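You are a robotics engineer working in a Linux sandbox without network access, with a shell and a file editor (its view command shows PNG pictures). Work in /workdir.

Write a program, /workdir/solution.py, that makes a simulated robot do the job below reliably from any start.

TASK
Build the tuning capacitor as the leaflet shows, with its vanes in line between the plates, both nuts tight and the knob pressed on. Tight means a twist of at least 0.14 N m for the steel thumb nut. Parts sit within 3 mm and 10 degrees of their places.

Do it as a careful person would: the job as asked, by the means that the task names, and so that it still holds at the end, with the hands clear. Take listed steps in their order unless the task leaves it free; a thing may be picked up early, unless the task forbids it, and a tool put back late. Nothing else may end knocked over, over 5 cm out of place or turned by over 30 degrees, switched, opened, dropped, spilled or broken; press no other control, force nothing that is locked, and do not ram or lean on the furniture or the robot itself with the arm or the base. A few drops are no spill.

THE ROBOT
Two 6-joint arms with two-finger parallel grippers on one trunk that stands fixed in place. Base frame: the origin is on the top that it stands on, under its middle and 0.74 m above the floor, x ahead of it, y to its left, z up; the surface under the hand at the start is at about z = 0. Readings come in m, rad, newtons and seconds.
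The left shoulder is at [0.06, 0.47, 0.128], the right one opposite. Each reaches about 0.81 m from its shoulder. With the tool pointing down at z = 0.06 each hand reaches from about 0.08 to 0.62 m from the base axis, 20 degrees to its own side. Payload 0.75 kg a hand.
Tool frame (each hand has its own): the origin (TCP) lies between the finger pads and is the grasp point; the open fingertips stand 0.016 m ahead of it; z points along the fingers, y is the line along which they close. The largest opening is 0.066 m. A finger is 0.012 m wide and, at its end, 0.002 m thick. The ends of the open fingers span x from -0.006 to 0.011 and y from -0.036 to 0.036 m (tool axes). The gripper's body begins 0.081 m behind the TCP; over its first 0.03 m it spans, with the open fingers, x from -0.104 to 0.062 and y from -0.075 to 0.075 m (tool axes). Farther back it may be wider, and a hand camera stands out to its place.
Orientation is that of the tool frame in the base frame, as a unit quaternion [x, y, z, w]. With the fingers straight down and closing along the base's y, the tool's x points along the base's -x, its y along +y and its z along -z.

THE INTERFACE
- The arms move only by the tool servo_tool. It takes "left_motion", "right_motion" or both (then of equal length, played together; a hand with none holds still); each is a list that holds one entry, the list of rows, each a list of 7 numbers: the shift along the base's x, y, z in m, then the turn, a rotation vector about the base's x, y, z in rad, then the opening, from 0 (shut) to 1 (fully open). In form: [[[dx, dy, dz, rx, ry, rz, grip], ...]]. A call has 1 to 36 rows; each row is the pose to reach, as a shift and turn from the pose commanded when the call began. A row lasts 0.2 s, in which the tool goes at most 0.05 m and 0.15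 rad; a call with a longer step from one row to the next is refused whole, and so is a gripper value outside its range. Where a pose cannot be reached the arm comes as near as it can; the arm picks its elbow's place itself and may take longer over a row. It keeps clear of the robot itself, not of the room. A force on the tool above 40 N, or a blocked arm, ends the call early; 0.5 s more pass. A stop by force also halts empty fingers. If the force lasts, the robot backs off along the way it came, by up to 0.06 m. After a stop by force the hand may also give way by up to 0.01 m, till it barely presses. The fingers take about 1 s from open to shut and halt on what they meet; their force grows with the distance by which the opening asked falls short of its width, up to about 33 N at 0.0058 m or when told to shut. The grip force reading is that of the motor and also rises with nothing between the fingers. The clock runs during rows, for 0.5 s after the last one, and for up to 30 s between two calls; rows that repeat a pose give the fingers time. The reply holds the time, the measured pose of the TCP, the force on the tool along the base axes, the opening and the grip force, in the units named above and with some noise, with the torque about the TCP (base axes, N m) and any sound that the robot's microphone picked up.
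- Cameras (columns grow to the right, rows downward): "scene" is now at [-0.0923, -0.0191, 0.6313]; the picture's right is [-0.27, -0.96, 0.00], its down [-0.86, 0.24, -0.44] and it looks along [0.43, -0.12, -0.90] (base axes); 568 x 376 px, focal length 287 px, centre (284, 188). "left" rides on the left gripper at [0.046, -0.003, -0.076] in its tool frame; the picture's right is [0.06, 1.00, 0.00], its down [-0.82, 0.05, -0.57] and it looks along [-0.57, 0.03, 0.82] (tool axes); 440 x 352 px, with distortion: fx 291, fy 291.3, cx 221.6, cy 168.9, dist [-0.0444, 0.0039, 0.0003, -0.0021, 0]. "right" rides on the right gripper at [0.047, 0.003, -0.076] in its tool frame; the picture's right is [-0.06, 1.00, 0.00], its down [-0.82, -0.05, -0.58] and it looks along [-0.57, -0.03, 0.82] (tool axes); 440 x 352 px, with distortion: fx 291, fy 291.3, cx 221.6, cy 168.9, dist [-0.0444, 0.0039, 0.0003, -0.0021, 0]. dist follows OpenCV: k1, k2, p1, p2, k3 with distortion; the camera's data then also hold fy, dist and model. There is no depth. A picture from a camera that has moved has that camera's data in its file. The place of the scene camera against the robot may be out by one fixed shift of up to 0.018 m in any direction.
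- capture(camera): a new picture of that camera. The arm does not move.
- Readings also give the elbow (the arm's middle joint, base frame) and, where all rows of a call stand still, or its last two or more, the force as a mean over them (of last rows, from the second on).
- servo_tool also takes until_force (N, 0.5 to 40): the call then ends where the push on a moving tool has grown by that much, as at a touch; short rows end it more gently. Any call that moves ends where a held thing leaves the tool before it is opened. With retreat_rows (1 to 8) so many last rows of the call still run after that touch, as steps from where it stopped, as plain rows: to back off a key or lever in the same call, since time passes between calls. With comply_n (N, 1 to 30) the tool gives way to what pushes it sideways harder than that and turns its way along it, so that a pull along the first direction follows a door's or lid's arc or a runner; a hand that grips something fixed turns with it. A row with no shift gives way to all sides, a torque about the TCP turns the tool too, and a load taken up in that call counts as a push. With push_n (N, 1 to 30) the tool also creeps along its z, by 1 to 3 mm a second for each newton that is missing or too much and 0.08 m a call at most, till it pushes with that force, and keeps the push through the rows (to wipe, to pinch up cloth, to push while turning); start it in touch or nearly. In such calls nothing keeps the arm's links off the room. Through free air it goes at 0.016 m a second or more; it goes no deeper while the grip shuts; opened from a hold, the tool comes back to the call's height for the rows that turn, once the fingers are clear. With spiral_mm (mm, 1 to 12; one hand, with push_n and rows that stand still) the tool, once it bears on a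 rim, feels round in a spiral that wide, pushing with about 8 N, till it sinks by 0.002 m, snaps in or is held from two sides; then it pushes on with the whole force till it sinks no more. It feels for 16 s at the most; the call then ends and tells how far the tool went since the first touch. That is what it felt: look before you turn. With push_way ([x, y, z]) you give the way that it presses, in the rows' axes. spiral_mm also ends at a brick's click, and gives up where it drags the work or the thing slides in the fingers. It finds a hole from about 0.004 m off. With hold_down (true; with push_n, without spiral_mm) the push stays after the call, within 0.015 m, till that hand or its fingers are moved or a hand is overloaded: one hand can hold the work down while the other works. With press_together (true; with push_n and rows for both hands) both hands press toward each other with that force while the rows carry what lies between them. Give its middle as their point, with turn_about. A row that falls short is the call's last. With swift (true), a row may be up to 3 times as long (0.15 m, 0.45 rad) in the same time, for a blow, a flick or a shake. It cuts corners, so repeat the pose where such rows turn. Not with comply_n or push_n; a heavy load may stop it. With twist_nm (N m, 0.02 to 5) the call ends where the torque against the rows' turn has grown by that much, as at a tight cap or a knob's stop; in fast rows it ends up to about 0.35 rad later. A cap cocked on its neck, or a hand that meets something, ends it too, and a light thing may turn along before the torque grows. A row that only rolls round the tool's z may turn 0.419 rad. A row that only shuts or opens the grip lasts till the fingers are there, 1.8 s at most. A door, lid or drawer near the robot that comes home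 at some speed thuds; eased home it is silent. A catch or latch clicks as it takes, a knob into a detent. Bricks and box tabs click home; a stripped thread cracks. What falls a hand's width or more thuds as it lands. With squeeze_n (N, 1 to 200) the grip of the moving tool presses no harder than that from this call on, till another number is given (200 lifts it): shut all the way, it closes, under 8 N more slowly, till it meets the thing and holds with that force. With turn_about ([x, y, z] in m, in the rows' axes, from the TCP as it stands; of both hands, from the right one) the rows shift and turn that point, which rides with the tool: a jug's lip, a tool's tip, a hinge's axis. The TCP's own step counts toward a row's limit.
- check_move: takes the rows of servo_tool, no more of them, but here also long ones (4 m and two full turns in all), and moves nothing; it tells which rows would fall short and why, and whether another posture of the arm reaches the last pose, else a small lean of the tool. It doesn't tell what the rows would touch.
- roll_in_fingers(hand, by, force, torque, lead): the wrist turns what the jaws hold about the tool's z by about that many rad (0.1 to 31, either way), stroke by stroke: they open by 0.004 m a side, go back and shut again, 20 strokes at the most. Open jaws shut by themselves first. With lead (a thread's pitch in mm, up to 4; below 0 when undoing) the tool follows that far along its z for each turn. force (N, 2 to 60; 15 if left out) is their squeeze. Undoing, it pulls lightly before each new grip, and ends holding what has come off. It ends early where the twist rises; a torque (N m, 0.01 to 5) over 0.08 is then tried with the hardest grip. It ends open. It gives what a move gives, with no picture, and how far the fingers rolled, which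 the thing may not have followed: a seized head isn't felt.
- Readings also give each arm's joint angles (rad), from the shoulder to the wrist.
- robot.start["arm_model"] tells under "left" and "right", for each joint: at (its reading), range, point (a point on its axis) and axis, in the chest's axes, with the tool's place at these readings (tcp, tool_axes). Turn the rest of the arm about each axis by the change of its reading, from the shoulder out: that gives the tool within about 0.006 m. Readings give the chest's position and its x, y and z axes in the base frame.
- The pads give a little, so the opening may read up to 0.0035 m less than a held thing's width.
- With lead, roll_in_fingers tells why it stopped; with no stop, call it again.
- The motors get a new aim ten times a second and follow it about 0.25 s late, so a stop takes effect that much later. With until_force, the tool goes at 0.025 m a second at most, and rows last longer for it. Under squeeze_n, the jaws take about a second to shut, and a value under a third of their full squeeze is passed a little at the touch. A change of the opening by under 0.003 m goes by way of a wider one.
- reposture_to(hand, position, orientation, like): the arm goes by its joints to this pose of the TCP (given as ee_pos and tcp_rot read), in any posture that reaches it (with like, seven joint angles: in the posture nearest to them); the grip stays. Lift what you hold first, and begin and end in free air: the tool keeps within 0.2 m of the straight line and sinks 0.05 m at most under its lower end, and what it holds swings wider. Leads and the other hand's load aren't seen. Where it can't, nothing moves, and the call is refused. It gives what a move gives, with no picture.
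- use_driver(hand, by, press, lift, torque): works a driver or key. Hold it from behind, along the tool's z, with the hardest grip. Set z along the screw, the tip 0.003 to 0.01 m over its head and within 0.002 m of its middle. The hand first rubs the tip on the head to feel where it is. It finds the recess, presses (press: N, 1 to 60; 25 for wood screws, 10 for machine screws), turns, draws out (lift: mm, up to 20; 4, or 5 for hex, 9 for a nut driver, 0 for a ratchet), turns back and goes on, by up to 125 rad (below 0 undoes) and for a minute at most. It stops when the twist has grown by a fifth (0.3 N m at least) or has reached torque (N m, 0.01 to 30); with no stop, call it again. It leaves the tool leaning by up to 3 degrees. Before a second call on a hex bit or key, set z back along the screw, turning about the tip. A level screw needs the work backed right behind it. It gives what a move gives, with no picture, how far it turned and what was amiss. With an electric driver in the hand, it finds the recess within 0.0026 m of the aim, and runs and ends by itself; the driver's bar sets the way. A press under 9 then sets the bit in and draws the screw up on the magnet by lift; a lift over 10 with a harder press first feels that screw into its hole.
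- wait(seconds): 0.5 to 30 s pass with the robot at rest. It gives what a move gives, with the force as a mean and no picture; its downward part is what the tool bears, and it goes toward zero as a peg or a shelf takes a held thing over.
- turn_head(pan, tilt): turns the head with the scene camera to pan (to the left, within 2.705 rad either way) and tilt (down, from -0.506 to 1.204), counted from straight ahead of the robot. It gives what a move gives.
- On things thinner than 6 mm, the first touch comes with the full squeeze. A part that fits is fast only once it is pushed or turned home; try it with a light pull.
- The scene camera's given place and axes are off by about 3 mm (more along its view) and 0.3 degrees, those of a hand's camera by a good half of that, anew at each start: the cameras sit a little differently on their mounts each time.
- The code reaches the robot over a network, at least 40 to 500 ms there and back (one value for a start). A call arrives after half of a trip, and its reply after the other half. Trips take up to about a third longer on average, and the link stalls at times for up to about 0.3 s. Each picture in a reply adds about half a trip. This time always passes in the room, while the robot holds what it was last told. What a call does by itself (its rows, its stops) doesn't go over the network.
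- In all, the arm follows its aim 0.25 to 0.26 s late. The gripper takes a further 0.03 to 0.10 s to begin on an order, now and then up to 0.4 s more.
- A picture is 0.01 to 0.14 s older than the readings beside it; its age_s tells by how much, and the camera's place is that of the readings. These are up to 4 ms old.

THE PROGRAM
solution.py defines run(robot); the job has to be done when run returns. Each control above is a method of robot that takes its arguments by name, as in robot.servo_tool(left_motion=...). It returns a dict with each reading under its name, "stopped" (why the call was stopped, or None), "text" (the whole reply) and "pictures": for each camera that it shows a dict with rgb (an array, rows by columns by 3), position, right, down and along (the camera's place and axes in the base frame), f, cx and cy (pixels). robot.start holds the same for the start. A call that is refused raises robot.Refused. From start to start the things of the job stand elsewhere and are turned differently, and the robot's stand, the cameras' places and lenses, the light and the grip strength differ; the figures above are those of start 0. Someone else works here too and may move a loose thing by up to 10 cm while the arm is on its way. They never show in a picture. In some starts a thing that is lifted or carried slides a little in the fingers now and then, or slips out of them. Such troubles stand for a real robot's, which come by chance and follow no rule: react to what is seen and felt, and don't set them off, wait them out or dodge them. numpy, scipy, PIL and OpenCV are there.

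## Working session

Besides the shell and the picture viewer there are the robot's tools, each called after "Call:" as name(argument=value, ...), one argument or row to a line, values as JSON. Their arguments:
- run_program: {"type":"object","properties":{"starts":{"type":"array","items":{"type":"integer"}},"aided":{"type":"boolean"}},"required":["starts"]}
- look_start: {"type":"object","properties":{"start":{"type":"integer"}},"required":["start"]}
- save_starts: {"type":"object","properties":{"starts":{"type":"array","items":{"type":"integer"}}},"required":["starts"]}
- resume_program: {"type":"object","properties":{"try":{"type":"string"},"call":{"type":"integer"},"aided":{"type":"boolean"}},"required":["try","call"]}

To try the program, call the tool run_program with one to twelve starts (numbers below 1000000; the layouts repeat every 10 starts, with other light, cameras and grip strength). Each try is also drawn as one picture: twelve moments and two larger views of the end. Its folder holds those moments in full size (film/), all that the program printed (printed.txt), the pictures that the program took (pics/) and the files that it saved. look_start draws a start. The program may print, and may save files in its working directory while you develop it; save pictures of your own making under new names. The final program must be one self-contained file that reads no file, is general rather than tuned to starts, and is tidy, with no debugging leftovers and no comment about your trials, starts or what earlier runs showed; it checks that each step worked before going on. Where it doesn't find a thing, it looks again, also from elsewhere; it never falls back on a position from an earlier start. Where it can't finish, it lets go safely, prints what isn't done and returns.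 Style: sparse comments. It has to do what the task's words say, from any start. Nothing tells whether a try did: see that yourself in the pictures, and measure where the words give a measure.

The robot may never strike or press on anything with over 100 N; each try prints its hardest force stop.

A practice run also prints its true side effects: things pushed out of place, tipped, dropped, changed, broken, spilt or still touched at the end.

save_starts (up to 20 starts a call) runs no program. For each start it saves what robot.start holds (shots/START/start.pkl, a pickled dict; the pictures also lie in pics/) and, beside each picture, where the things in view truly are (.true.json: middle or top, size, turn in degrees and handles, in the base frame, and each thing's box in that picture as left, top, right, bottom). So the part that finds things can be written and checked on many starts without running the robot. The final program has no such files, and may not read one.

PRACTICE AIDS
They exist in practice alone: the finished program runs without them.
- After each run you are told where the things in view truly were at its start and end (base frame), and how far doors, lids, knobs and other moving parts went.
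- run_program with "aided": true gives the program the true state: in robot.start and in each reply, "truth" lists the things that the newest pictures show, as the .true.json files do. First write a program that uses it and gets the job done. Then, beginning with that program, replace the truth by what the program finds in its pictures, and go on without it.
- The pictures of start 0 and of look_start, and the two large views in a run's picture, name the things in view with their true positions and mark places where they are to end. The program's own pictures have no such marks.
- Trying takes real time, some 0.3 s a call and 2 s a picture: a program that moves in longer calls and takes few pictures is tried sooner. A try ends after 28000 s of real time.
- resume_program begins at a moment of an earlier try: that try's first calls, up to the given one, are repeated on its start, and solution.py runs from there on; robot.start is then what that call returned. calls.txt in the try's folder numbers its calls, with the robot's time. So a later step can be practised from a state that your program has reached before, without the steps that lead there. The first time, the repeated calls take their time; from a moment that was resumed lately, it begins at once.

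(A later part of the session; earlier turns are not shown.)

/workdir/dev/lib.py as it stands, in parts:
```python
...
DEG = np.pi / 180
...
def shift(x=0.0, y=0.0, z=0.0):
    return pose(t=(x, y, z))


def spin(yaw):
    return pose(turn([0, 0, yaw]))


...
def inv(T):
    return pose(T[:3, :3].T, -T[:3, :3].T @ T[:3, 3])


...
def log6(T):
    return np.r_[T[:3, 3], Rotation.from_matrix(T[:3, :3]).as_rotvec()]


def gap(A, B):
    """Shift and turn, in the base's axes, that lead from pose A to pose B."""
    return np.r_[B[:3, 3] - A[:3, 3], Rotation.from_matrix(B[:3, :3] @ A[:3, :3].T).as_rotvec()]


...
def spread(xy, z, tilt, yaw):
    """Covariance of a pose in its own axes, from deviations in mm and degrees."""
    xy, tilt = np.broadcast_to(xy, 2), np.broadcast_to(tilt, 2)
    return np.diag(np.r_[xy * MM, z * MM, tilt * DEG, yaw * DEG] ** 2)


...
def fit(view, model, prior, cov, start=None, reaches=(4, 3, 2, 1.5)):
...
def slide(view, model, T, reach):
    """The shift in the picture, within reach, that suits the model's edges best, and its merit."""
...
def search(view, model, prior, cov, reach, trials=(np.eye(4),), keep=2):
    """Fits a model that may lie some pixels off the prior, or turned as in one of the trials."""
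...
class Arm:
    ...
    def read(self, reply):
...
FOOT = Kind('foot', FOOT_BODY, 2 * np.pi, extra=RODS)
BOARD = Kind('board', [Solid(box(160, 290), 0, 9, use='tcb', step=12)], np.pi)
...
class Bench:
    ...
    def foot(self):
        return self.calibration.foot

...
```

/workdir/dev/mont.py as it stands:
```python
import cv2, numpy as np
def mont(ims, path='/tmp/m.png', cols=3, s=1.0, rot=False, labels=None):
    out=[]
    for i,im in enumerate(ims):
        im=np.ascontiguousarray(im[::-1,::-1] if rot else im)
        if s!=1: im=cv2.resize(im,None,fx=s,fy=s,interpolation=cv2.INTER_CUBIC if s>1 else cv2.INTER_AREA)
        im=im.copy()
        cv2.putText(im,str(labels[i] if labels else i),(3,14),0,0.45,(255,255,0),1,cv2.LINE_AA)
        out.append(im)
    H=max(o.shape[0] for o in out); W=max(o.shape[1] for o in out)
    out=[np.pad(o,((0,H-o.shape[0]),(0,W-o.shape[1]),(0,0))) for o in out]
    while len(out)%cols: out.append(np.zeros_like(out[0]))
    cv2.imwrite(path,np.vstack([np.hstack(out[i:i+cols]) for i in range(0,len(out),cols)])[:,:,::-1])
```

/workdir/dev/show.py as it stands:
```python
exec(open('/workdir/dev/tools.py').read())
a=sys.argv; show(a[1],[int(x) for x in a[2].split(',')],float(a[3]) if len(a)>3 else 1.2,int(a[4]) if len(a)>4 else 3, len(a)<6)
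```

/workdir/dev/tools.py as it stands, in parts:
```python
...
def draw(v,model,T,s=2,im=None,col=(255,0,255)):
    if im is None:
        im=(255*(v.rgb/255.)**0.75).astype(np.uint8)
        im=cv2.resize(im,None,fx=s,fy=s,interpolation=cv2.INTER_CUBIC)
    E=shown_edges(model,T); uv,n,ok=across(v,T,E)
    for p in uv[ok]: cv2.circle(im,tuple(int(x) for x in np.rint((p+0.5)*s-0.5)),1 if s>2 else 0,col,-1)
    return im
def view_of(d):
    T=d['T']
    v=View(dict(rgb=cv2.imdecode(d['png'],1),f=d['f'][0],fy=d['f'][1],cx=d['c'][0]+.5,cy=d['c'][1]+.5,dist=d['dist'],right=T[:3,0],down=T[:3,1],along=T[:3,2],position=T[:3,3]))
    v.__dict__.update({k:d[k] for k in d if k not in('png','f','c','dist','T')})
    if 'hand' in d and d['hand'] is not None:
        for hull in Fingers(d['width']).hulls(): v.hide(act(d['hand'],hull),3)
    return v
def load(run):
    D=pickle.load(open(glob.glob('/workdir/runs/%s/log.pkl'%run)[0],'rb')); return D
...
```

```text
[1387 2128s]   NOTE VANES v316 0.98 n64 -0.2
BUILT
real 5793.873865604401 cpu 322.778941086
--------------------------------------------------------------------------------------------------------------------------------------------------------------------------------------------------------------------------------------------------------------------------------------------------------------------------------------------------------------------------------------------------------------------------------------------------------------------------------------------------------------------------------------------------------------------------------------------------------------------------------------------------------------------------------------------------------------------------------------------------------------------------------------------------------------------------------------------------------------------------------------------------------------------------------------------------------------------------------------------------------------------------------------------------------------------------------------------------------------------------------------------------------------------------------------------------------------------------------------------------------------------------------------------------------------------------------------------------------------------------------------------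----------------------------------------------------------------------------------------------------------------------------------------------------------------

start 55: the program ran to its end; ended at 2058 s after 1167 calls; force stops 0; side effects: none; picture: runs/021_start55/film.png
truly, at the start (base frame, m): square shaft middle [0.329, -0.192, 0.068], turned -90.0 degrees; fixed plate middle [0.099, 0.144, 0.02], turned -90.0 degrees; brass sleeve middle [-0.003, -0.091, 0.007], turned -124.0 degrees; brass sleeve middle [-0.002, -0.295, 0.007], turned 46.0 degrees; fixed plate middle [0.179, 0.144, 0.02], turned -90.0 degrees; brass sleeve middle [0.388, -0.327, 0.007], turned 171.0 degrees; brass sleeve middle [0.04, -0.237, 0.007], turned -136.0 degrees; fixed plate middle [0.259, 0.144, 0.02], turned -90.0 degrees; brass sleeve middle [0.041, -0.272, 0.007], turned -90.0 degrees; fixed plate middle [0.339, 0.144, 0.02], turned -90.0 degrees; copper vane middle [0.109, -0.302, 0.017], turned -90.0 degrees; copper vane middle [0.197, -0.302, 0.017], turned -90.0 degrees; copper vane middle [0.285, -0.302, 0.017], turned -90.0 degrees; white end plate middle [0.322, -0.064, 0.022], turned -90.0 degrees; steel thumb nut middle [0.095, 0.006, 0.016], turned -90.0 degrees; steel thumb nut middle [0.095, -0.054, 0.016], turned -90.0 degrees
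truly, at the end (base frame, m): square shaft middle [0.174, -0.065, 0.074], turned 0.0 degrees; fixed plate middle [0.208, -0.065, 0.04], turned -90.0 degrees; fixed plate middle [0.208, -0.064, 0.056], turned -90.0 degrees; brass sleeve middle [0.202, -0.009, 0.096], turned 179.0 degrees; fixed plate middle [0.208, -0.064, 0.072], turned -90.0 degrees; brass sleeve middle [0.201, -0.12, 0.096], turned 35.0 degrees; fixed plate middle [0.208, -0.065, 0.088], turned -90.0 degrees; copper vane middle [0.192, -0.064, 0.054], turned -90.0 degrees; copper vane middle [0.192, -0.065, 0.07], turned -90.0 degrees; copper vane middle [0.192, -0.064, 0.086], turned -90.0 degrees; white end plate middle [0.192, -0.065, 0.106], turned -90.0 degrees; steel thumb nut middle [0.201, -0.009, 0.116], turned -173.0 degrees; steel thumb nut middle [0.201, -0.121, 0.116], turned -102.0 degrees; tuning knob middle [0.175, -0.065, 0.127], turned -97.0 degrees; orange t-shirt middle [0.278, 0.398, 0.051], its own corners (two of the hem, then the upper outer ends) [[0.279, 0.484, 0.001], [0.25, 0.446, 0.002], [0.187, 0.32, 0.001], [0.207, 0.464, 0.001]], the middle of its top edge [0.241, 0.344, 0.077], 11% lying open; green t-shirt middle [0.329, -0.518, 0.042], its own corners (two of the hem, then the upper outer ends) [[0.293, -0.397, 0.002], [0.195, -0.551, 0.011], [0.266, -0.576, 0.011], [0.343, -0.464, 0.001]], the middle of its top edge [0.277, -0.623, 0.008], 12% lying open
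.04  0.01 -0.09 -0.37 -0.45 -0.  ] in foot [-16.85   0.25 118.4 ]
[1152 2033s]    move z 141.7 miss [ 0.09  0.25  1.82  3.24 -1.31 -6.51] F [1.7 2.  6.2]
[1153 2033s]   held v295 0.77 w34.8 at [ 2.93  0.02 21.35] by [ 0.01  0.01 -0.07 -0.31 -0.89  0.  ] in foot [-16.54   0.29 110.06]
[1154 2035s]    bear 8 z 138.0 F [1.2 1.8 4. ]
[1155 2037s]    bear 11 z 137.6 F [ 0.4 -0.9 11.9]
[1156 2039s] !! servo_tool None ['heard: snap']
[1156 2039s]    bear 14 z 136.7 F [-0.4 -4.8 12.4]
[1157 2041s]    bear 10 z 136.6 F [ 0.6  2.  13.2]
[1158 2043s]    bear 0 z 136.5 F [-0.3 -1.9 -4.5]
[1159 2044s]    jaws 43.3 force 0.1
[1163 2049s]   cal v296 True 0.86 n125 cost 0.4 top moved [-0.49 -0.16 -0.06] 
[1163 2049s]   INSPECT v296 0.86 n80 [-0.49 -0.06  0.03  1.34 -9.22  0.  ]
[1163 2049s] STEP 20 line
[1163 2049s] CHECKPOINT 1163
[1166 2052s]   cal v297 True 0.88 n125 cost 0.2 top moved [-0.03 -0.01 -0.05] 
[1166 2052s]   NOTE VANES v297 0.98 n64 -0.1
BUILT
real 4505.593735694885 cpu 288.740310372
---------------------------------------------------------------------------------------------------------------------------------------------------------------------------------------------------------------------------------------------------------------------------------------------------------------------------------------------------------------------------------------------------------------------------------------------------------------------------------------------------------------------------------------------------------------------------------------------------------------------------------------------------------------------------------------------------------------------------------------------------------------------------------------------------------------------------------------------------------------------------------------------------------------------------------------------------------------------------------------------------------------------------------------------------------------------------------------------------------------------------------------------------------------------------------------------------------------------------------------------------------------------------------------------------------------------------------------------------------------------------------------------------------------------------------------------------------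---------------------------------------------------------------------------------------------------

start 56: the program ran to its end; ended at 2077 s after 1119 calls; force stops 0; side effects: none; picture: runs/021_start56/film.png
truly, at the start (base frame, m): square shaft middle [0.329, -0.192, 0.068], turned -90.0 degrees; fixed plate middle [0.099, 0.144, 0.02], turned -90.0 degrees; brass sleeve middle [0.362, -0.167, 0.016], turned -97.0 degrees; brass sleeve middle [0.155, -0.195, 0.016], turned 67.0 degrees; fixed plate middle [0.179, 0.144, 0.02], turned -90.0 degrees; brass sleeve middle [0.4, -0.238, 0.007], turned -94.0 degrees; fixed plate middle [0.259, 0.144, 0.02], turned -90.0 degrees; brass sleeve middle [0.376, -0.321, 0.016], turned 87.0 degrees; brass sleeve middle [0.339, -0.315, 0.016], turned -54.0 degrees; fixed plate middle [0.339, 0.144, 0.02], turned -90.0 degrees; brass sleeve middle [0.094, 0.044, 0.016], turned -151.0 degrees; brass sleeve middle [0.047, -0.142, 0.007], turned 101.0 degrees; copper vane middle [0.109, -0.302, 0.017], turned -90.0 degrees; copper vane middle [0.197, -0.302, 0.017], turned -90.0 degrees; copper vane middle [0.285, -0.302, 0.017], turned -90.0 degrees; white end plate middle [0.322, -0.064, 0.022], turned -90.0 degrees
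truly, at the end (base frame, m): square shaft middle [0.173, -0.067, 0.074], turned -92.0 degrees; fixed plate middle [0.207, -0.068, 0.04], turned -90.0 degrees; fixed plate middle [0.207, -0.068, 0.056], turned -90.0 degrees; fixed plate middle [0.207, -0.067, 0.072], turned -90.0 degrees; brass sleeve middle [0.2, -0.123, 0.048], turned -54.0 degrees; brass sleeve middle [0.201, -0.123, 0.064], turned 125.0 degrees; fixed plate middle [0.207, -0.067, 0.088], turned -90.0 degrees; copper vane middle [0.191, -0.068, 0.054], turned -92.0 degrees; copper vane middle [0.191, -0.068, 0.07], turned -92.0 degrees; copper vane middle [0.192, -0.068, 0.086], turned -92.0 degrees; white end plate middle [0.191, -0.068, 0.106], turned -91.0 degrees; steel thumb nut middle [0.201, -0.011, 0.116], turned 176.0 degrees; steel thumb nut middle [0.201, -0.123, 0.116], turned -122.0 degrees; tuning knob middle [0.174, -0.067, 0.127], turned -66.0 degrees; orange t-shirt middle [0.278, 0.398, 0.051], its own corners (two of the hem, then the upper outer ends) [[0.279, 0.484, 0.001], [0.25, 0.446, 0.002], [0.187, 0.32, 0.001], [0.207, 0.464, 0.001]], the middle of its top edge [0.241, 0.344, 0.077], 11% lying open; green t-shirt middle [0.329, -0.518, 0.042], its own corners (two of the hem, then the upper outer ends) [[0.293, -0.397, 0.002], [0.195, -0.551, 0.011], [0.266, -0.576, 0.011], [0.343, -0.464, 0.001]], the middle of its top edge [0.277, -0.623, 0.008], 12% lying open
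51s]   held v287 0.83 w32.2 at [ 4.96 -0.   20.06] by [-0.01 -0.03  0.    1.44 -0.17  0.01] in foot [-16.84  -0.63 119.24]
[1105 2053s]    move z 140.0 miss [ 0.14  0.03  2.15  6.22 -2.08 -0.45] F [1.  1.8 6.6]
[1106 2053s]   held v288 0.90 w32.2 at [ 4.96 -0.01 20.06] by [-0.   -0.   -0.01  0.52 -0.42  0.01] in foot [-16.81  -0.37 111.03]
[1107 2055s]    bear 8 z 136.6 F [ 0.  -3.9  2.2]
[1108 2057s] !! servo_tool None ['heard: snap']
[1108 2057s]    bear 11 z 135.2 F [1.1 2.2 9.9]
[1109 2059s]    bear 10 z 135.1 F [-1.2 -6.3  7.9]
[1110 2061s]    bear 0 z 135.1 F [1.8 6.6 0.9]
[1111 2063s]    jaws 44.4 force 0.0
[1115 2068s]   cal v289 True 0.83 n123 cost 0.1 top moved [0.16 0.08 0.01] 
[1115 2068s]   INSPECT v289 0.86 n80 [ 0.43 -0.51  0.69  7.53  6.    0.  ]
[1115 2068s] STEP 20 line
[1115 2068s] CHECKPOINT 1115
[1118 2071s]   cal v290 True 0.82 n128 cost 1.9 top moved [-0.24 -0.05 -0.02] 
[1118 2071s]   NOTE VANES v290 0.95 n63 -1.6
BUILT
real 4639.075555562973 cpu 250.885294265
---------------------------------------------------------------------------------------------------------------------------------------------------------------------------------------------------------------------------------------------------------------------------------------------------------------------------------------------------------------------------------------------------------------------------------------------------------------------------------------------------------------------------------------------------------------------------------------------------------------------------------------------------------------------------------------------------------------------------------------------------------------------------------------------------------------------------------------------------------------------------------------------------------------------------------------------------------------------------------------------------------------------------------------------------------------------------------------------------------------------------------------------------------------------------------------------------------------------------------------------------------------------------------------------------------------------------------------------------------------------------------------------------------------------------------------------------------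---------------------------------------------------------------------------------------------------

start 57: the program ran to its end; ended at 1916 s after 1186 calls; force stops 0; side effects: none; picture: runs/021_start57/film.png
truly, at the start (base frame, m): square shaft middle [0.329, -0.192, 0.068], turned -90.0 degrees; fixed plate middle [0.099, 0.144, 0.02], turned -90.0 degrees; brass sleeve middle [0.314, 0.026, 0.016], turned 162.0 degrees; brass sleeve middle [0.125, -0.233, 0.016], turned -96.0 degrees; fixed plate middle [0.179, 0.144, 0.02], turned -90.0 degrees; brass sleeve middle [0.396, -0.036, 0.006], turned -79.0 degrees; brass sleeve middle [0.237, -0.196, 0.016], turned 99.0 degrees; fixed plate middle [0.259, 0.144, 0.02], turned -90.0 degrees; brass sleeve middle [0.274, -0.173, 0.016], turned -30.0 degrees; brass sleeve middle [0.231, -0.443, 0.007], turned 78.0 degrees; fixed plate middle [0.339, 0.144, 0.02], turned -90.0 degrees; brass sleeve middle [0.336, -0.281, 0.016], turned -21.0 degrees; brass sleeve middle [0.042, -0.101, 0.007], turned -45.0 degrees; copper vane middle [0.109, -0.302, 0.017], turned -90.0 degrees; copper vane middle [0.197, -0.302, 0.017], turned -90.0 degrees; copper vane middle [0.285, -0.302, 0.017], turned -90.0 degrees
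truly, at the end (base frame, m): square shaft middle [0.174, -0.066, 0.074], turned 177.0 degrees; fixed plate middle [0.208, -0.066, 0.04], turned -90.0 degrees; brass sleeve middle [0.201, -0.122, 0.064], turned -167.0 degrees; fixed plate middle [0.208, -0.066, 0.072], turned -90.0 degrees; brass sleeve middle [0.201, -0.01, 0.096], turned -56.0 degrees; fixed plate middle [0.208, -0.066, 0.056], turned -90.0 degrees; fixed plate middle [0.208, -0.066, 0.088], turned -90.0 degrees; brass sleeve middle [0.202, -0.122, 0.048], turned 145.0 degrees; copper vane middle [0.192, -0.067, 0.054], turned -93.0 degrees; copper vane middle [0.192, -0.067, 0.07], turned -93.0 degrees; copper vane middle [0.192, -0.067, 0.086], turned -93.0 degrees; white end plate middle [0.192, -0.066, 0.106], turned -90.0 degrees; steel thumb nut middle [0.201, -0.01, 0.116], turned 0.0 degrees; steel thumb nut middle [0.201, -0.122, 0.116], turned -138.0 degrees; tuning knob middle [0.174, -0.066, 0.127], turned -64.0 degrees; orange t-shirt middle [0.278, 0.398, 0.051], its own corners (two of the hem, then the upper outer ends) [[0.279, 0.484, 0.001], [0.25, 0.446, 0.002], [0.187, 0.32, 0.001], [0.207, 0.464, 0.001]], the middle of its top edge [0.241, 0.344, 0.077], 11% lying open
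held v300 0.87 w33.6 at [ 1.73 -0.12 20.6 ] by [-0.03 -0.   -0.05  0.26 -2.46 -0.01] in foot [-16.84  -0.89 118.61]
[1172 1896s]    move z 140.4 miss [ 0.39  0.13  1.23  1.57 -2.56 -1.1 ] F [1.3 2.4 5.8]
[1173 1896s]   held v301 0.84 w33.6 at [ 1.74 -0.12 20.55] by [ 0.01  0.   -0.05  0.03 -1.52 -0.01] in foot [-16.09  -0.33 110.25]
[1174 1898s]    bear 8 z 137.6 F [1.  5.7 7.5]
[1175 1900s] !! servo_tool None ['heard: snap']
[1175 1900s]    bear 11 z 136.5 F [-0.1 -0.5 10.4]
[1176 1901s]    bear 10 z 136.1 F [-0.1 -2.5 10.7]
[1177 1903s]    bear 0 z 136.1 F [-1.5 -1.9 -4.7]
[1178 1904s]    jaws 43.5 force 0.0
[1182 1908s]   cal v302 True 0.85 n124 cost 0.4 top moved [-0.49 -0.26 -0.03] 
[1182 1908s]   INSPECT v302 0.86 n80 [ 0.15 -0.62 -0.1   6.49 -1.75  0.  ]
[1182 1908s] STEP 20 line
[1182 1908s] CHECKPOINT 1182
[1185 1910s]   cal v303 True 0.81 n128 cost 0.1 top moved [ 0.01 -0.05 -0.02] 
[1185 1910s]   NOTE VANES v303 1.00 n63 -3.0
BUILT
real 4303.9951322078705 cpu 326.936504941
---------------------------------------------------------------------------------------------------------------------------------------------------------------------------------------------------------------------------------------------------------------------------------------------------------------------------------------------------------------------------------------------------------------------------------------------------------------------------------------------------------------------------------------------------------------------------------------------------------------------------------------------------------------------------------------------------------------------------------------------------------------------------------------------------------------------------------------------------------------------------------------------------------------------------------------------------------------------------------------------------------------------------------------------------------------------------------------------------------------------------------------------------------------------------------------------------------------------------------------------------------------------------------------------------------------------------------------------------------------------------------------------------------------------------------------------------------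---------------------------------------------------------------------------------------------------

start 58: the program ran to its end; ended at 1757 s after 1111 calls; force stops 0; side effects: none; picture: runs/021_start58/film.png
truly, at the start (base frame, m): square shaft middle [0.329, -0.192, 0.068], turned -90.0 degrees; fixed plate middle [0.099, 0.144, 0.02], turned -90.0 degrees; brass sleeve middle [0.126, 0.055, 0.016], turned 69.0 degrees; brass sleeve middle [0.177, 0.046, 0.016], turned -122.0 degrees; fixed plate middle [0.179, 0.144, 0.02], turned -90.0 degrees; brass sleeve middle [0.275, 0.048, 0.016], turned -3.0 degrees; brass sleeve middle [-0.007, -0.076, 0.007], turned 8.0 degrees; fixed plate middle [0.259, 0.144, 0.02], turned -90.0 degrees; brass sleeve middle [0.307, 0.05, 0.016], turned -170.0 degrees; brass sleeve middle [0.319, -0.226, 0.016], turned -85.0 degrees; fixed plate middle [0.339, 0.144, 0.02], turned -90.0 degrees; brass sleeve middle [-0.008, -0.286, 0.007], turned -94.0 degrees; brass sleeve middle [0.133, -0.172, 0.016], turned 40.0 degrees; copper vane middle [0.11, -0.28, 0.017], turned -3.0 degrees; copper vane middle [0.197, -0.302, 0.017], turned -90.0 degrees; copper vane middle [0.285, -0.302, 0.017], turned -90.0 degrees
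truly, at the end (base frame, m): square shaft middle [0.174, -0.064, 0.074], turned -1.0 degrees; fixed plate middle [0.209, -0.065, 0.04], turned -90.0 degrees; fixed plate middle [0.209, -0.065, 0.088], turned -90.0 degrees; brass sleeve middle [0.202, -0.008, 0.096], turned 113.0 degrees; fixed plate middle [0.209, -0.064, 0.056], turned -90.0 degrees; brass sleeve middle [0.202, -0.12, 0.048], turned 115.0 degrees; fixed plate middle [0.209, -0.064, 0.072], turned -90.0 degrees; brass sleeve middle [0.201, -0.12, 0.064], turned 39.0 degrees; copper vane middle [0.192, -0.065, 0.054], turned -91.0 degrees; copper vane middle [0.193, -0.065, 0.07], turned -91.0 degrees; copper vane middle [0.193, -0.065, 0.086], turned -91.0 degrees; white end plate middle [0.192, -0.065, 0.106], turned -90.0 degrees; steel thumb nut middle [0.202, -0.008, 0.116], turned -171.0 degrees; steel thumb nut middle [0.202, -0.12, 0.116], turned -117.0 degrees; tuning knob middle [0.175, -0.064, 0.127], turned -62.0 degrees; orange t-shirt middle [0.278, 0.398, 0.051], its own corners (two of the hem, then the upper outer ends) [[0.279, 0.484, 0.001], [0.25, 0.446, 0.002], [0.187, 0.32, 0.001], [0.208, 0.464, 0.001]], the middle of its top edge [0.241, 0.344, 0.077], 11% lying open
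held v285 0.87 w33.3 at [ 0.96  0.01 20.76] by [-0.07 -0.   -0.05 -0.03 -2.94 -0.01] in foot [-17.04  -0.12 115.39]
[1097 1736s]    move z 139.5 miss [ 0.47  0.03  0.51 -0.08  2.03  1.78] F [1.2 1.6 5. ]
[1098 1736s]   held v286 0.85 w33.3 at [ 0.98  0.   20.71] by [ 0.02 -0.01 -0.05  0.44 -1.2  -0.  ] in foot [-16.85  -0.08 109.37]
[1099 1738s]    bear 8 z 137.3 F [0.4 2.2 9. ]
[1100 1739s] !! servo_tool None ['heard: snap']
[1100 1739s]    bear 11 z 135.9 F [ 0.9  1.3 14.1]
[1101 1741s]    bear 10 z 136.0 F [-1.5 -5.4 10. ]
[1102 1743s]    bear 0 z 136.0 F [-1.4 -3.1 -3.6]
[1103 1744s]    jaws 44.2 force 0.1
[1107 1749s]   cal v287 True 0.86 n126 cost 0.2 top moved [-0.35 -0.05 -0.04] 
[1107 1749s]   INSPECT v287 0.89 n80 [ 0.49 -0.16  0.29  1.08  9.23 -0.  ]
[1107 1749s] STEP 20 line
[1107 1749s] CHECKPOINT 1107
[1110 1751s]   cal v288 True 0.86 n129 cost 0.1 top moved [ 0.   -0.02 -0.02] 
[1110 1751s]   NOTE VANES v288 0.98 n64 -0.7
BUILT
real 4057.6918573379517 cpu 224.589981733
---------------------------------------------------------------------------------------------------------------------------------------------------------------------------------------------------------------------------------------------------------------------------------------------------------------------------------------------------------------------------------------------------------------------------------------------------------------------------------------------------------------------------------------------------------------------------------------------------------------------------------------------------------------------------------------------------------------------------------------------------------------------------------------------------------------------------------------------------------------------------------------------------------------------------------------------------------------------------------------------------------------------------------------------------------------------------------------------------------------------------------------------------------------------------------------------------------------------------------------------------------------------------------------------------------------------------------------------------------------------------------------------------------------------------------------------------------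---------------------------------------------------------------------------------------------------

start 59: the program ran to its end; ended at 1744 s after 1099 calls; force stops 0; side effects: none; picture: runs/021_start59/film.png
truly, at the start (base frame, m): square shaft middle [0.329, -0.192, 0.068], turned -90.0 degrees; fixed plate middle [0.099, 0.144, 0.02], turned -90.0 degrees; fixed plate middle [0.179, 0.144, 0.02], turned -90.0 degrees; brass sleeve middle [0.371, -0.263, 0.016], turned 45.0 degrees; brass sleeve middle [0.303, -0.234, 0.016], turned -127.0 degrees; fixed plate middle [0.259, 0.144, 0.02], turned -90.0 degrees; fixed plate middle [0.339, 0.144, 0.02], turned -90.0 degrees; brass sleeve middle [0.367, -0.313, 0.016], turned -113.0 degrees; copper vane middle [0.109, -0.302, 0.017], turned -90.0 degrees; copper vane middle [0.197, -0.302, 0.017], turned -90.0 degrees; copper vane middle [0.285, -0.302, 0.017], turned -90.0 degrees; white end plate middle [0.322, -0.064, 0.022], turned -90.0 degrees; steel thumb nut middle [0.095, 0.006, 0.016], turned -90.0 degrees; steel thumb nut middle [0.095, -0.054, 0.016], turned -90.0 degrees; tuning knob middle [0.095, -0.119, 0.021], turned -90.0 degrees; orange t-shirt middle [0.278, 0.398, 0.051], its own corners (two of the hem, then the upper outer ends) [[0.279, 0.484, 0.001], [0.25, 0.446, 0.002], [0.187, 0.32, 0.001], [0.207, 0.464, 0.001]], the middle of its top edge [0.241, 0.344, 0.077], 11% lying open
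truly, at the end (base frame, m): fixed plate middle [0.207, -0.066, 0.04], turned -91.0 degrees; brass sleeve middle [0.201, -0.009, 0.048], turned -9.0 degrees; brass sleeve middle [0.201, -0.01, 0.08], turned -146.0 degrees; fixed plate middle [0.208, -0.066, 0.056], turned -90.0 degrees; brass sleeve middle [0.201, -0.122, 0.064], turned -165.0 degrees; brass sleeve middle [0.201, -0.01, 0.064], turned 114.0 degrees; fixed plate middle [0.208, -0.066, 0.072], turned -90.0 degrees; fixed plate middle [0.207, -0.065, 0.088], turned -90.0 degrees; brass sleeve middle [0.201, -0.01, 0.096], turned 79.0 degrees; brass sleeve middle [0.201, -0.121, 0.048], turned 69.0 degrees; copper vane middle [0.192, -0.066, 0.054], turned -90.0 degrees; copper vane middle [0.192, -0.066, 0.07], turned -90.0 degrees; copper vane middle [0.192, -0.066, 0.086], turned -90.0 degrees; white end plate middle [0.192, -0.066, 0.106], turned -91.0 degrees; steel thumb nut middle [0.201, -0.009, 0.116], turned 175.0 degrees; steel thumb nut middle [0.201, -0.121, 0.116], turned -102.0 degrees
d v290 0.85 w33.8 at [ 2.33 -0.07 20.62] by [-0.02 -0.01 -0.05  0.55 -2.19  0.01] in foot [-16.23   0.14 118.68]
[1085 1725s]    move z 139.8 miss [ 0.76  0.18  1.37  2.87 -5.19 -1.13] F [2.1 1.4 4.9]
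[1086 1725s]   held v291 0.89 w33.8 at [ 2.33 -0.06 20.59] by [-0.01  0.01 -0.03  0.05 -1.45  0.  ] in foot [-16.26  -0.34 110.23]
[1087 1727s]    bear 8 z 136.7 F [-0.1  2.8  6.3]
[1088 1729s] !! servo_tool None ['heard: snap']
[1088 1729s]    bear 11 z 135.5 F [ 0.8 -1.  11. ]
[1089 1730s]    bear 10 z 135.5 F [ 1.7  4.1 15.1]
[1090 1732s]    bear 0 z 135.5 F [ 0.   0.5 -1. ]
[1091 1733s]    jaws 44.8 force 0.1
[1095 1737s]   cal v292 True 0.87 n124 cost 0.6 top moved [-0.46 -0.54 -0.04] 
[1095 1737s]   INSPECT v292 0.85 n80 [ 0.5  -0.32  0.09  2.64  8.33 -0.  ]
[1095 1737s] STEP 20 line
[1095 1737s] CHECKPOINT 1095
[1098 1739s]   cal v293 True 0.83 n125 cost 1.8 top moved [ 0.03  0.25 -0.02] 
[1098 1739s]   NOTE VANES v293 1.00 n63 -0.4
BUILT
real 4363.7257833480835 cpu 290.110068487
------------------------------------------------------------------------------------------------------------------------------------------------------------------------------------------------------------------------------------------------------------------------------------------------------------------------------------------------------------------------------------------------------------------------------------------------------------------------------------------------------------------------------------------------------------------------------------------------------------------------------------------------------------------------------------------------------------------------------------------------------------------------------------------------------------------------------------------------------------------------------------------------------------------------------------------------------------------------------------------------------------------------------------------------------------------------------------------------------------------------------------------------------------------------------------------------------------------------------------------------------------------------------------------------------------------------------------------------------------------------------------------------------------------------------------------------------------------------------------------------------------------------------------------------------------

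start 63: the program ran to its end; ended at 1385 s after 898 calls; force stops 0; side effects: none; picture: runs/021_start63/film.png
truly, at the start (base frame, m): square shaft middle [0.329, -0.192, 0.068], turned -90.0 degrees; fixed plate middle [0.099, 0.144, 0.02], turned -90.0 degrees; brass sleeve middle [0.171, 0.042, 0.016], turned -89.0 degrees; brass sleeve middle [0.237, -0.384, 0.007], turned -133.0 degrees; fixed plate middle [0.179, 0.144, 0.02], turned -90.0 degrees; brass sleeve middle [-0.031, 0.1, 0.007], turned -94.0 degrees; brass sleeve middle [0.372, -0.155, 0.016], turned 138.0 degrees; fixed plate middle [0.259, 0.144, 0.02], turned -90.0 degrees; brass sleeve middle [0.325, -0.221, 0.016], turned -3.0 degrees; brass sleeve middle [0.108, -0.211, 0.016], turned -135.0 degrees; fixed plate middle [0.339, 0.144, 0.02], turned -90.0 degrees; brass sleeve middle [0.016, -0.182, 0.007], turned -66.0 degrees; brass sleeve middle [0.378, -0.249, 0.016], turned 103.0 degrees; copper vane middle [0.109, -0.302, 0.017], turned -90.0 degrees; copper vane middle [0.197, -0.302, 0.017], turned -90.0 degrees; copper vane middle [0.285, -0.302, 0.017], turned -90.0 degrees
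truly, at the end (base frame, m): square shaft middle [0.175, -0.064, 0.074], turned 90.0 degrees; fixed plate middle [0.209, -0.065, 0.04], turned -90.0 degrees; fixed plate middle [0.209, -0.064, 0.072], turned -90.0 degrees; brass sleeve middle [0.202, -0.12, 0.096], turned -43.0 degrees; fixed plate middle [0.209, -0.064, 0.056], turned -90.0 degrees; brass sleeve middle [0.202, -0.12, 0.064], turned -156.0 degrees; fixed plate middle [0.208, -0.064, 0.088], turned -90.0 degrees; brass sleeve middle [0.202, -0.008, 0.096], turned -35.0 degrees; brass sleeve middle [0.202, -0.12, 0.048], turned -68.0 degrees; copper vane middle [0.192, -0.064, 0.054], turned -90.0 degrees; copper vane middle [0.193, -0.064, 0.07], turned -90.0 degrees; copper vane middle [0.193, -0.064, 0.086], turned -90.0 degrees; white end plate middle [0.321, -0.062, 0.022], turned -90.0 degrees; steel thumb nut middle [0.104, -0.006, 0.016], turned 177.0 degrees; steel thumb nut middle [0.095, -0.054, 0.016], turned -90.0 degrees; tuning knob middle [0.095, -0.119, 0.021], turned -90.0 degrees
y: h.build(); print('BUILT')
         ~~~~~~~^^
  File "solution.py", line 1972, in build
    arm = self.install(seat)
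  File "solution.py", line 2027, in <lambda>
    setattr(cls, name, lambda self, *a, **k: g(f, self, *a, **k))
                                             ~^^^^^^^^^^^^^^^^^^
  File "solution.py", line 2170, in _
    DEV['tag'] = seat.kind.name; DEV['step'] = 20 - len(self.todo); say('STEP', DEV['step'], seat.kind.name); checkpoint(self); return f(self, seat)
                                                                                                                                       ~^^^^^^^^^^^^
  File "solution.py", line 1908, in install
    arm = self.pick(seat, last)
  File "solution.py", line 1683, in pick
    next(looks)
    ~~~~^^^^^^^
  File "solution.py", line 1352, in comb
    raise Stuck(f'no {kind.name} is to be found where it can be taken')
<run_path>.Stuck: no sleeve is to be found where it can be taken
real 2438.9842364788055 cpu 294.35536394
------------------------------------------------------------------------------------------------------------------------------------------------------------------------------------------------------------------------------------------------------------------------------------------------------------------------------------------------------------------------------------------------------------------------------------------------------------------------------------------------------------------------------------------------------------------------------------------------------------------------------------------------------------------------------------------------------------------------------------------------------------------------------------------------------------------------------------------------------------------------------------------------------------------------------------------------------------------------------------------------------------------------------------------------------------------------------------------------------------------------------------------------------------------------------------------------------------------------------------------------------------------------------------------------------------------------------------------------------------------------------------------------------------------------------------------------------------------------------------------------------------------------------------------------------------

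start 65: the program ran to its end; ended at 1740 s after 1138 calls; force stops 0; side effects: none; picture: runs/021_start65/film.png
truly, at the start (base frame, m): square shaft middle [0.329, -0.192, 0.068], turned -90.0 degrees; fixed plate middle [0.099, 0.144, 0.02], turned -90.0 degrees; brass sleeve middle [-0.003, -0.091, 0.007], turned -124.0 degrees; brass sleeve middle [-0.002, -0.295, 0.007], turned 46.0 degrees; fixed plate middle [0.179, 0.144, 0.02], turned -90.0 degrees; brass sleeve middle [0.388, -0.327, 0.007], turned 171.0 degrees; brass sleeve middle [0.04, -0.237, 0.007], turned -136.0 degrees; fixed plate middle [0.259, 0.144, 0.02], turned -90.0 degrees; brass sleeve middle [0.041, -0.272, 0.007], turned -90.0 degrees; brass sleeve middle [0.294, -0.218, 0.016], turned 42.0 degrees; fixed plate middle [0.339, 0.144, 0.02], turned -90.0 degrees; brass sleeve middle [0.302, -0.154, 0.016], turned -25.0 degrees; brass sleeve middle [0.137, -0.182, 0.016], turned 133.0 degrees; copper vane middle [0.109, -0.302, 0.017], turned -90.0 degrees; copper vane middle [0.197, -0.302, 0.017], turned -90.0 degrees; copper vane middle [0.285, -0.302, 0.017], turned -90.0 degrees
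truly, at the end (base frame, m): square shaft middle [0.174, -0.065, 0.074], turned 180.0 degrees; fixed plate middle [0.208, -0.065, 0.04], turned -90.0 degrees; fixed plate middle [0.207, -0.064, 0.056], turned -90.0 degrees; brass sleeve middle [0.201, -0.12, 0.064], turned -8.0 degrees; fixed plate middle [0.208, -0.064, 0.072], turned -90.0 degrees; brass sleeve middle [0.201, -0.121, 0.096], turned 171.0 degrees; brass sleeve middle [0.201, -0.12, 0.048], turned -112.0 degrees; fixed plate middle [0.208, -0.064, 0.088], turned -90.0 degrees; copper vane middle [0.192, -0.064, 0.054], turned -90.0 degrees; copper vane middle [0.192, -0.064, 0.07], turned -90.0 degrees; copper vane middle [0.192, -0.065, 0.086], turned -90.0 degrees; white end plate middle [0.192, -0.064, 0.106], turned -91.0 degrees; steel thumb nut middle [0.201, -0.009, 0.116], turned 165.0 degrees; steel thumb nut middle [0.201, -0.121, 0.116], turned -7.0 degrees; tuning knob middle [0.174, -0.065, 0.127], turned -97.0 degrees; orange t-shirt middle [0.278, 0.398, 0.051], its own corners (two of the hem, then the upper outer ends) [[0.279, 0.484, 0.001], [0.25, 0.446, 0.002], [0.187, 0.32, 0.001], [0.207, 0.464, 0.001]], the middle of its top edge [0.241, 0.344, 0.077], 11% lying open
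  held v287 0.82 w34.6 at [ 2.23 -0.1  20.51] by [ 0.02 -0.01 -0.08  0.74 -0.79  0.01] in foot [-16.53   0.8  118.84]
[1124 1718s]    move z 140.4 miss [ 1.25  0.39  1.12  2.37 -1.12 -1.18] F [2.  3.5 6.1]
[1125 1718s]   held v288 0.80 w34.6 at [ 2.25 -0.1  20.44] by [ 0.02  0.01 -0.07  0.22 -0.69  0.  ] in foot [-16.46   0.21 109.74]
[1126 1720s]    bear 8 z 137.3 F [1.2 3.1 5.6]
[1127 1722s] !! servo_tool None ['heard: snap']
[1127 1722s]    bear 11 z 136.2 F [-0.5 -4.4  9.6]
[1128 1724s]    bear 10 z 136.0 F [-0.9 -4.9  9.9]
[1129 1725s]    bear 0 z 135.9 F [ 0.1  0.1 -2.5]
[1130 1727s]    jaws 44.3 force 0.1
[1134 1732s]   cal v289 True 0.87 n125 cost 0.4 top moved [-0.38 -0.27 -0.06] 
[1134 1732s]   INSPECT v289 0.91 n80 [-0.63 -0.24 -0.05  3.25 -5.91 -0.  ]
[1134 1732s] STEP 20 line
[1134 1732s] CHECKPOINT 1134
[1137 1734s]   cal v290 True 0.86 n128 cost 0.2 top moved [ 0.04 -0.02 -0.02] 
[1137 1734s]   NOTE VANES v290 1.00 n64 0.2
BUILT
real 4019.9672181606293 cpu 222.99884378
---------------------------------------------------------------------------------------------------------------------------------------------------------------------------------------------------------------------------------------------------------------------------------------------------------------------------------------------------------------------------------------------------------------------------------------------------------------------------------------------------------------------------------------------------------------------------------------------------------------------------------------------------------------------------------------------------------------------------------------------------------------------------------------------------------------------------------------------------------------------------------------------------------------------------------------------------------------------------------------------------------------------------------------------------------------------------------------------------------------------------------------------------------------------------------------------------------------------------------------------------------------------------------------------------------------------------------------------------------------------------------------------------------------------------------------------------------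---------------------------------------------------------------------------------------------------
```

```bash
cd /workdir; cut -c1-170 runs/021_start53/printed.txt | grep -v "^ \|----" | tail -8; echo; grep -E "STEP 15|STEP 14|survey|seek|sighted|approach|grasp|truth" runs/021_start63/printed.txt | tail -42 | cut -c1-230; python3 dev/show.py 021_start53 2,13 1.5 2
```

```text
[27 66s]   cal v8 True 0.88 n436 cost 0.1 top moved [-1.29  0.04  0.39] 
[27 66s]   cal v9 True 0.83 n417 cost 0.4 top moved [ 0.26  0.13 -0.41] 
[27 66s]   cal v10 True 0.88 n417 cost 1.2 top moved [-0.31 -0.1   0.08] 
[27 66s]   cal v11 True 0.90 n446 cost 1.2 top moved [-0.57 -0.61 -0.72] 
[27 66s]   cal v12 True 0.88 n423 cost 0.9 top moved [ 0.19 -0.07  0.  ] 
Traceback (most recent call last):
<run_path>.Stuck: the board under the foot is not to be seen
real 91.46298050880432 cpu 13.955628324

[826 1274s] NOTE seek sleeve [139.78   2.03]
[829 1276s]   sighted v252
[829 1276s] NOTE seek sleeve [ 259.78 -261.97]
[833 1283s]   sighted v253
[833 1283s] NOTE seek sleeve [ 139.78 -261.97]
[836 1286s]   sighted v254
[836 1286s] NOTE seek sleeve [ 379.78 -129.97]
[839 1290s]   sighted v255
[839 1290s] NOTE seek sleeve [  19.78 -129.97]
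[842 1294s]   sighted v256
[842 1294s] NOTE seek sleeve [379.78   2.03]
[846 1302s]   sighted v257
[846 1302s] NOTE seek sleeve [19.78  2.03]
[849 1306s]   sighted v258
[849 1306s] NOTE seek sleeve [ 379.78 -261.97]
[853 1313s]   sighted v259
[853 1313s] NOTE seek sleeve [  19.78 -261.97]
[856 1317s]   sighted v260
[856 1317s] NOTE seek sleeve [259.78 134.03]
[860 1325s]   sighted v261
[860 1325s] NOTE seek sleeve [139.78 134.03]
[863 1328s]   sighted v262
[863 1328s] NOTE seek sleeve [ 259.78 -393.97]
[867 1334s]   sighted v263
[867 1334s] NOTE seek sleeve [ 139.78 -393.97]
[870 1338s]   sighted v264
[870 1338s] NOTE seek sleeve [379.78 134.03]
[874 1344s]   sighted v265
[874 1344s] NOTE seek sleeve [ 19.78 134.03]
[877 1348s]   sighted v266
[877 1348s] NOTE seek sleeve [ 379.78 -393.97]
[881 1355s]   sighted v267
[881 1355s] NOTE seek sleeve [  19.78 -393.97]
[884 1362s]   sighted v268
[884 1362s] NOTE seek sleeve [259.78 266.03]
[888 1369s]   sighted v269
[888 1369s] NOTE seek sleeve [139.78 266.03]
[891 1373s]   sighted v270
[891 1373s] NOTE seek sleeve [379.78 266.03]
[894 1376s]   sighted v271
[894 1376s] NOTE seek sleeve [ 19.78 266.03]
[897 1381s]   sighted v272
```

View /tmp/m.png

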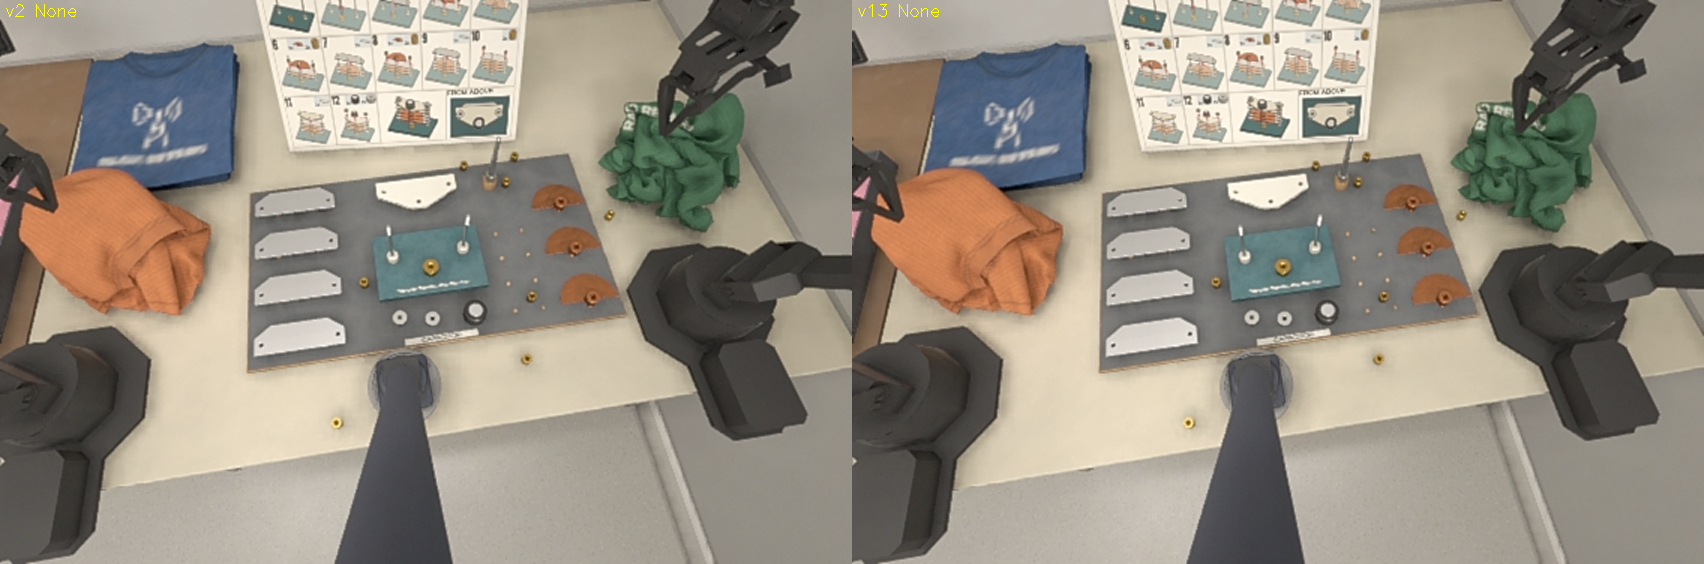

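```bash
cd /workdir; cat > /tmp/b1.py <<'EOF'
exec(open('/workdir/dev/tools.py').read())
D=load('021_start53'); v=view_of(D['views'][13]); foot=D['views'][12]['foot']
print('foot',log6(foot)*1e3)
found = search(v, FOOT.standing, inv(v.T) @ foot, spread(12, 10, 0.15, 0.7), 14); print('eye',found.score,gap(v.T,foot@inv(found.T))*1e3)
v.T=foot@inv(found.T)
prior = inv(v.T) @ foot @ shift(z=-BOARD.height)
for a in (0,-4,4,90): print(a,slide(v,BOARD.model,prior@spin(a*DEG),30))
f = search(v, BOARD.model, prior, spread(40, 0.5, 0.1, 3), 30, [spin(a * DEG) for a in (0, -4, 4, 90)])
print(f.score,f.count,f.cost,log6(v.T@f.T)*1e3)
g=fit(v,BOARD.model,prior@shift(0,.028),spread(40,.5,.1,3)); print(g.score,log6(v.T@g.T)*1e3)
g=fit(v,BOARD.model,prior@shift(.028,0),spread(40,.5,.1,3)); print(g.score,log6(v.T@g.T)*1e3)
im=draw(v,BOARD.model,f.T,3); cv2.imwrite('/tmp/m.png',im[250:800,450:1300,::-1])
EOF
python3 /tmp/b1.py; sed -n '/STEP 15/,/NOTE seek/p' runs/021_start63/printed.txt | cut -c1-260 | head -40; grep -h "survey" runs/021_start63/printed.txt | grep -o "sleeve(-[0-9]*,[0-9]*,[^)]*)" | sort | uniq -c; grep -h "^\[.*board" runs/021_start63/printed.txt
```

```text
foot [195.61 -64.81   9.02   0.17   0.43 -11.19]
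eye 0.91704035 [-10.99  -1.11  -2.98   0.14   0.6  -11.22]
0 (array([288.42, 223.73]), array([  1, -14]), np.float64(0.4806297941160907))
-4 (array([288.05, 231.27]), array([  3, -19]), np.float64(0.36242502898418255))
4 (array([290.19, 216.85]), array([-2, -9]), np.float64(0.3743906256013316))
90 (array([290.63, 206.1 ]), array([  8, -18]), np.float64(0.3110636407202417))
0.4514513 198 0.7226639216949454 [219.9  -64.91  -0.09   0.35   0.37  17.56]
0.13079073 [199.17 -33.18   0.05   0.25   0.36 -58.56]
0.66161615 [223.11 -66.    -0.67   0.3    1.45 -11.48]
[709 1032s] STEP 15 sleeve
[709 1032s] CHECKPOINT 709
[711 1037s] scene v216 
[711 1037s] survey v216 end plate(332,-62,19,0.99) knob(96,-118,8,1.00) sleeve(258,172,9,0.90) nut(106,-5,8,1.00) nut(96,-53,8,1.00) nut(457,-506,0,0.86)
[711 1037s] truth shaft(175,-64,74|90,1) plate(209,-65,40|-90,0) plate(209,-64,72|-90,0) sleeve(-31,100,7|-94,0) plate(209,-64,56|-90,0) plate(208,-64,88|-90,0) sleeve(202,-8,96|-35,0) vane(192,-64,54|-90,3) vane(193,-64,70|-90,3) vane(193,-64,86|-90,4) plate(
[715 1055s]   sighted v217
[718 1058s]   sighted v218
[721 1062s]   sighted v219
[721 1062s]   approach v219 left [258.11 172.62   9.  ] None
[723 1065s] scene v220 
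[723 1065s] survey v220 end plate(332,-62,19,0.99) knob(96,-118,8,1.00) sleeve(109,173,9,0.90) nut(106,-5,8,1.00) nut(96,-53,8,1.00) nut(457,-506,0,0.86)
[723 1065s] truth shaft(175,-64,74|90,1) plate(209,-65,40|-90,0) sleeve(202,-8,48|-135,0) plate(209,-64,72|-90,0) sleeve(-31,100,7|-94,0) plate(209,-64,56|-90,0) plate(208,-64,88|-90,0) sleeve(202,-8,96|-35,0) vane(192,-64,54|-90,3) vane(193,-64,70|-90,3) vane
[727 1084s]   sighted v221
[730 1086s]   sighted v222
[733 1090s]   sighted v223
[733 1090s]   approach v223 left [109.06 173.43   9.  ] None
[735 1095s] scene v224 
[735 1095s] survey v224 end plate(332,-62,19,0.99) knob(96,-118,8,1.00) nut(96,-53,8,1.00) nut(106,-5,8,1.00) nut(457,-506,0,0.86)
[735 1095s] truth shaft(175,-64,74|90,1) plate(209,-65,40|-90,0) plate(209,-64,72|-90,0) sleeve(-31,100,7|-94,0) plate(209,-64,56|-90,0) plate(208,-64,88|-90,0) sleeve(202,-8,96|-35,0) vane(192,-64,54|-90,3) vane(193,-64,70|-90,3) vane(193,-64,86|-90,4) plate(
[735 1095s] NOTE seek sleeve [194.26 -63.86]
[29 73s] board [219.78 -63.97   0.     0.     0.    -6.21] foot [193.2  -64.06   9.02   0.02   0.54  -6.71] leaflet [array([446.53, -56.48,   6.  ])]
```

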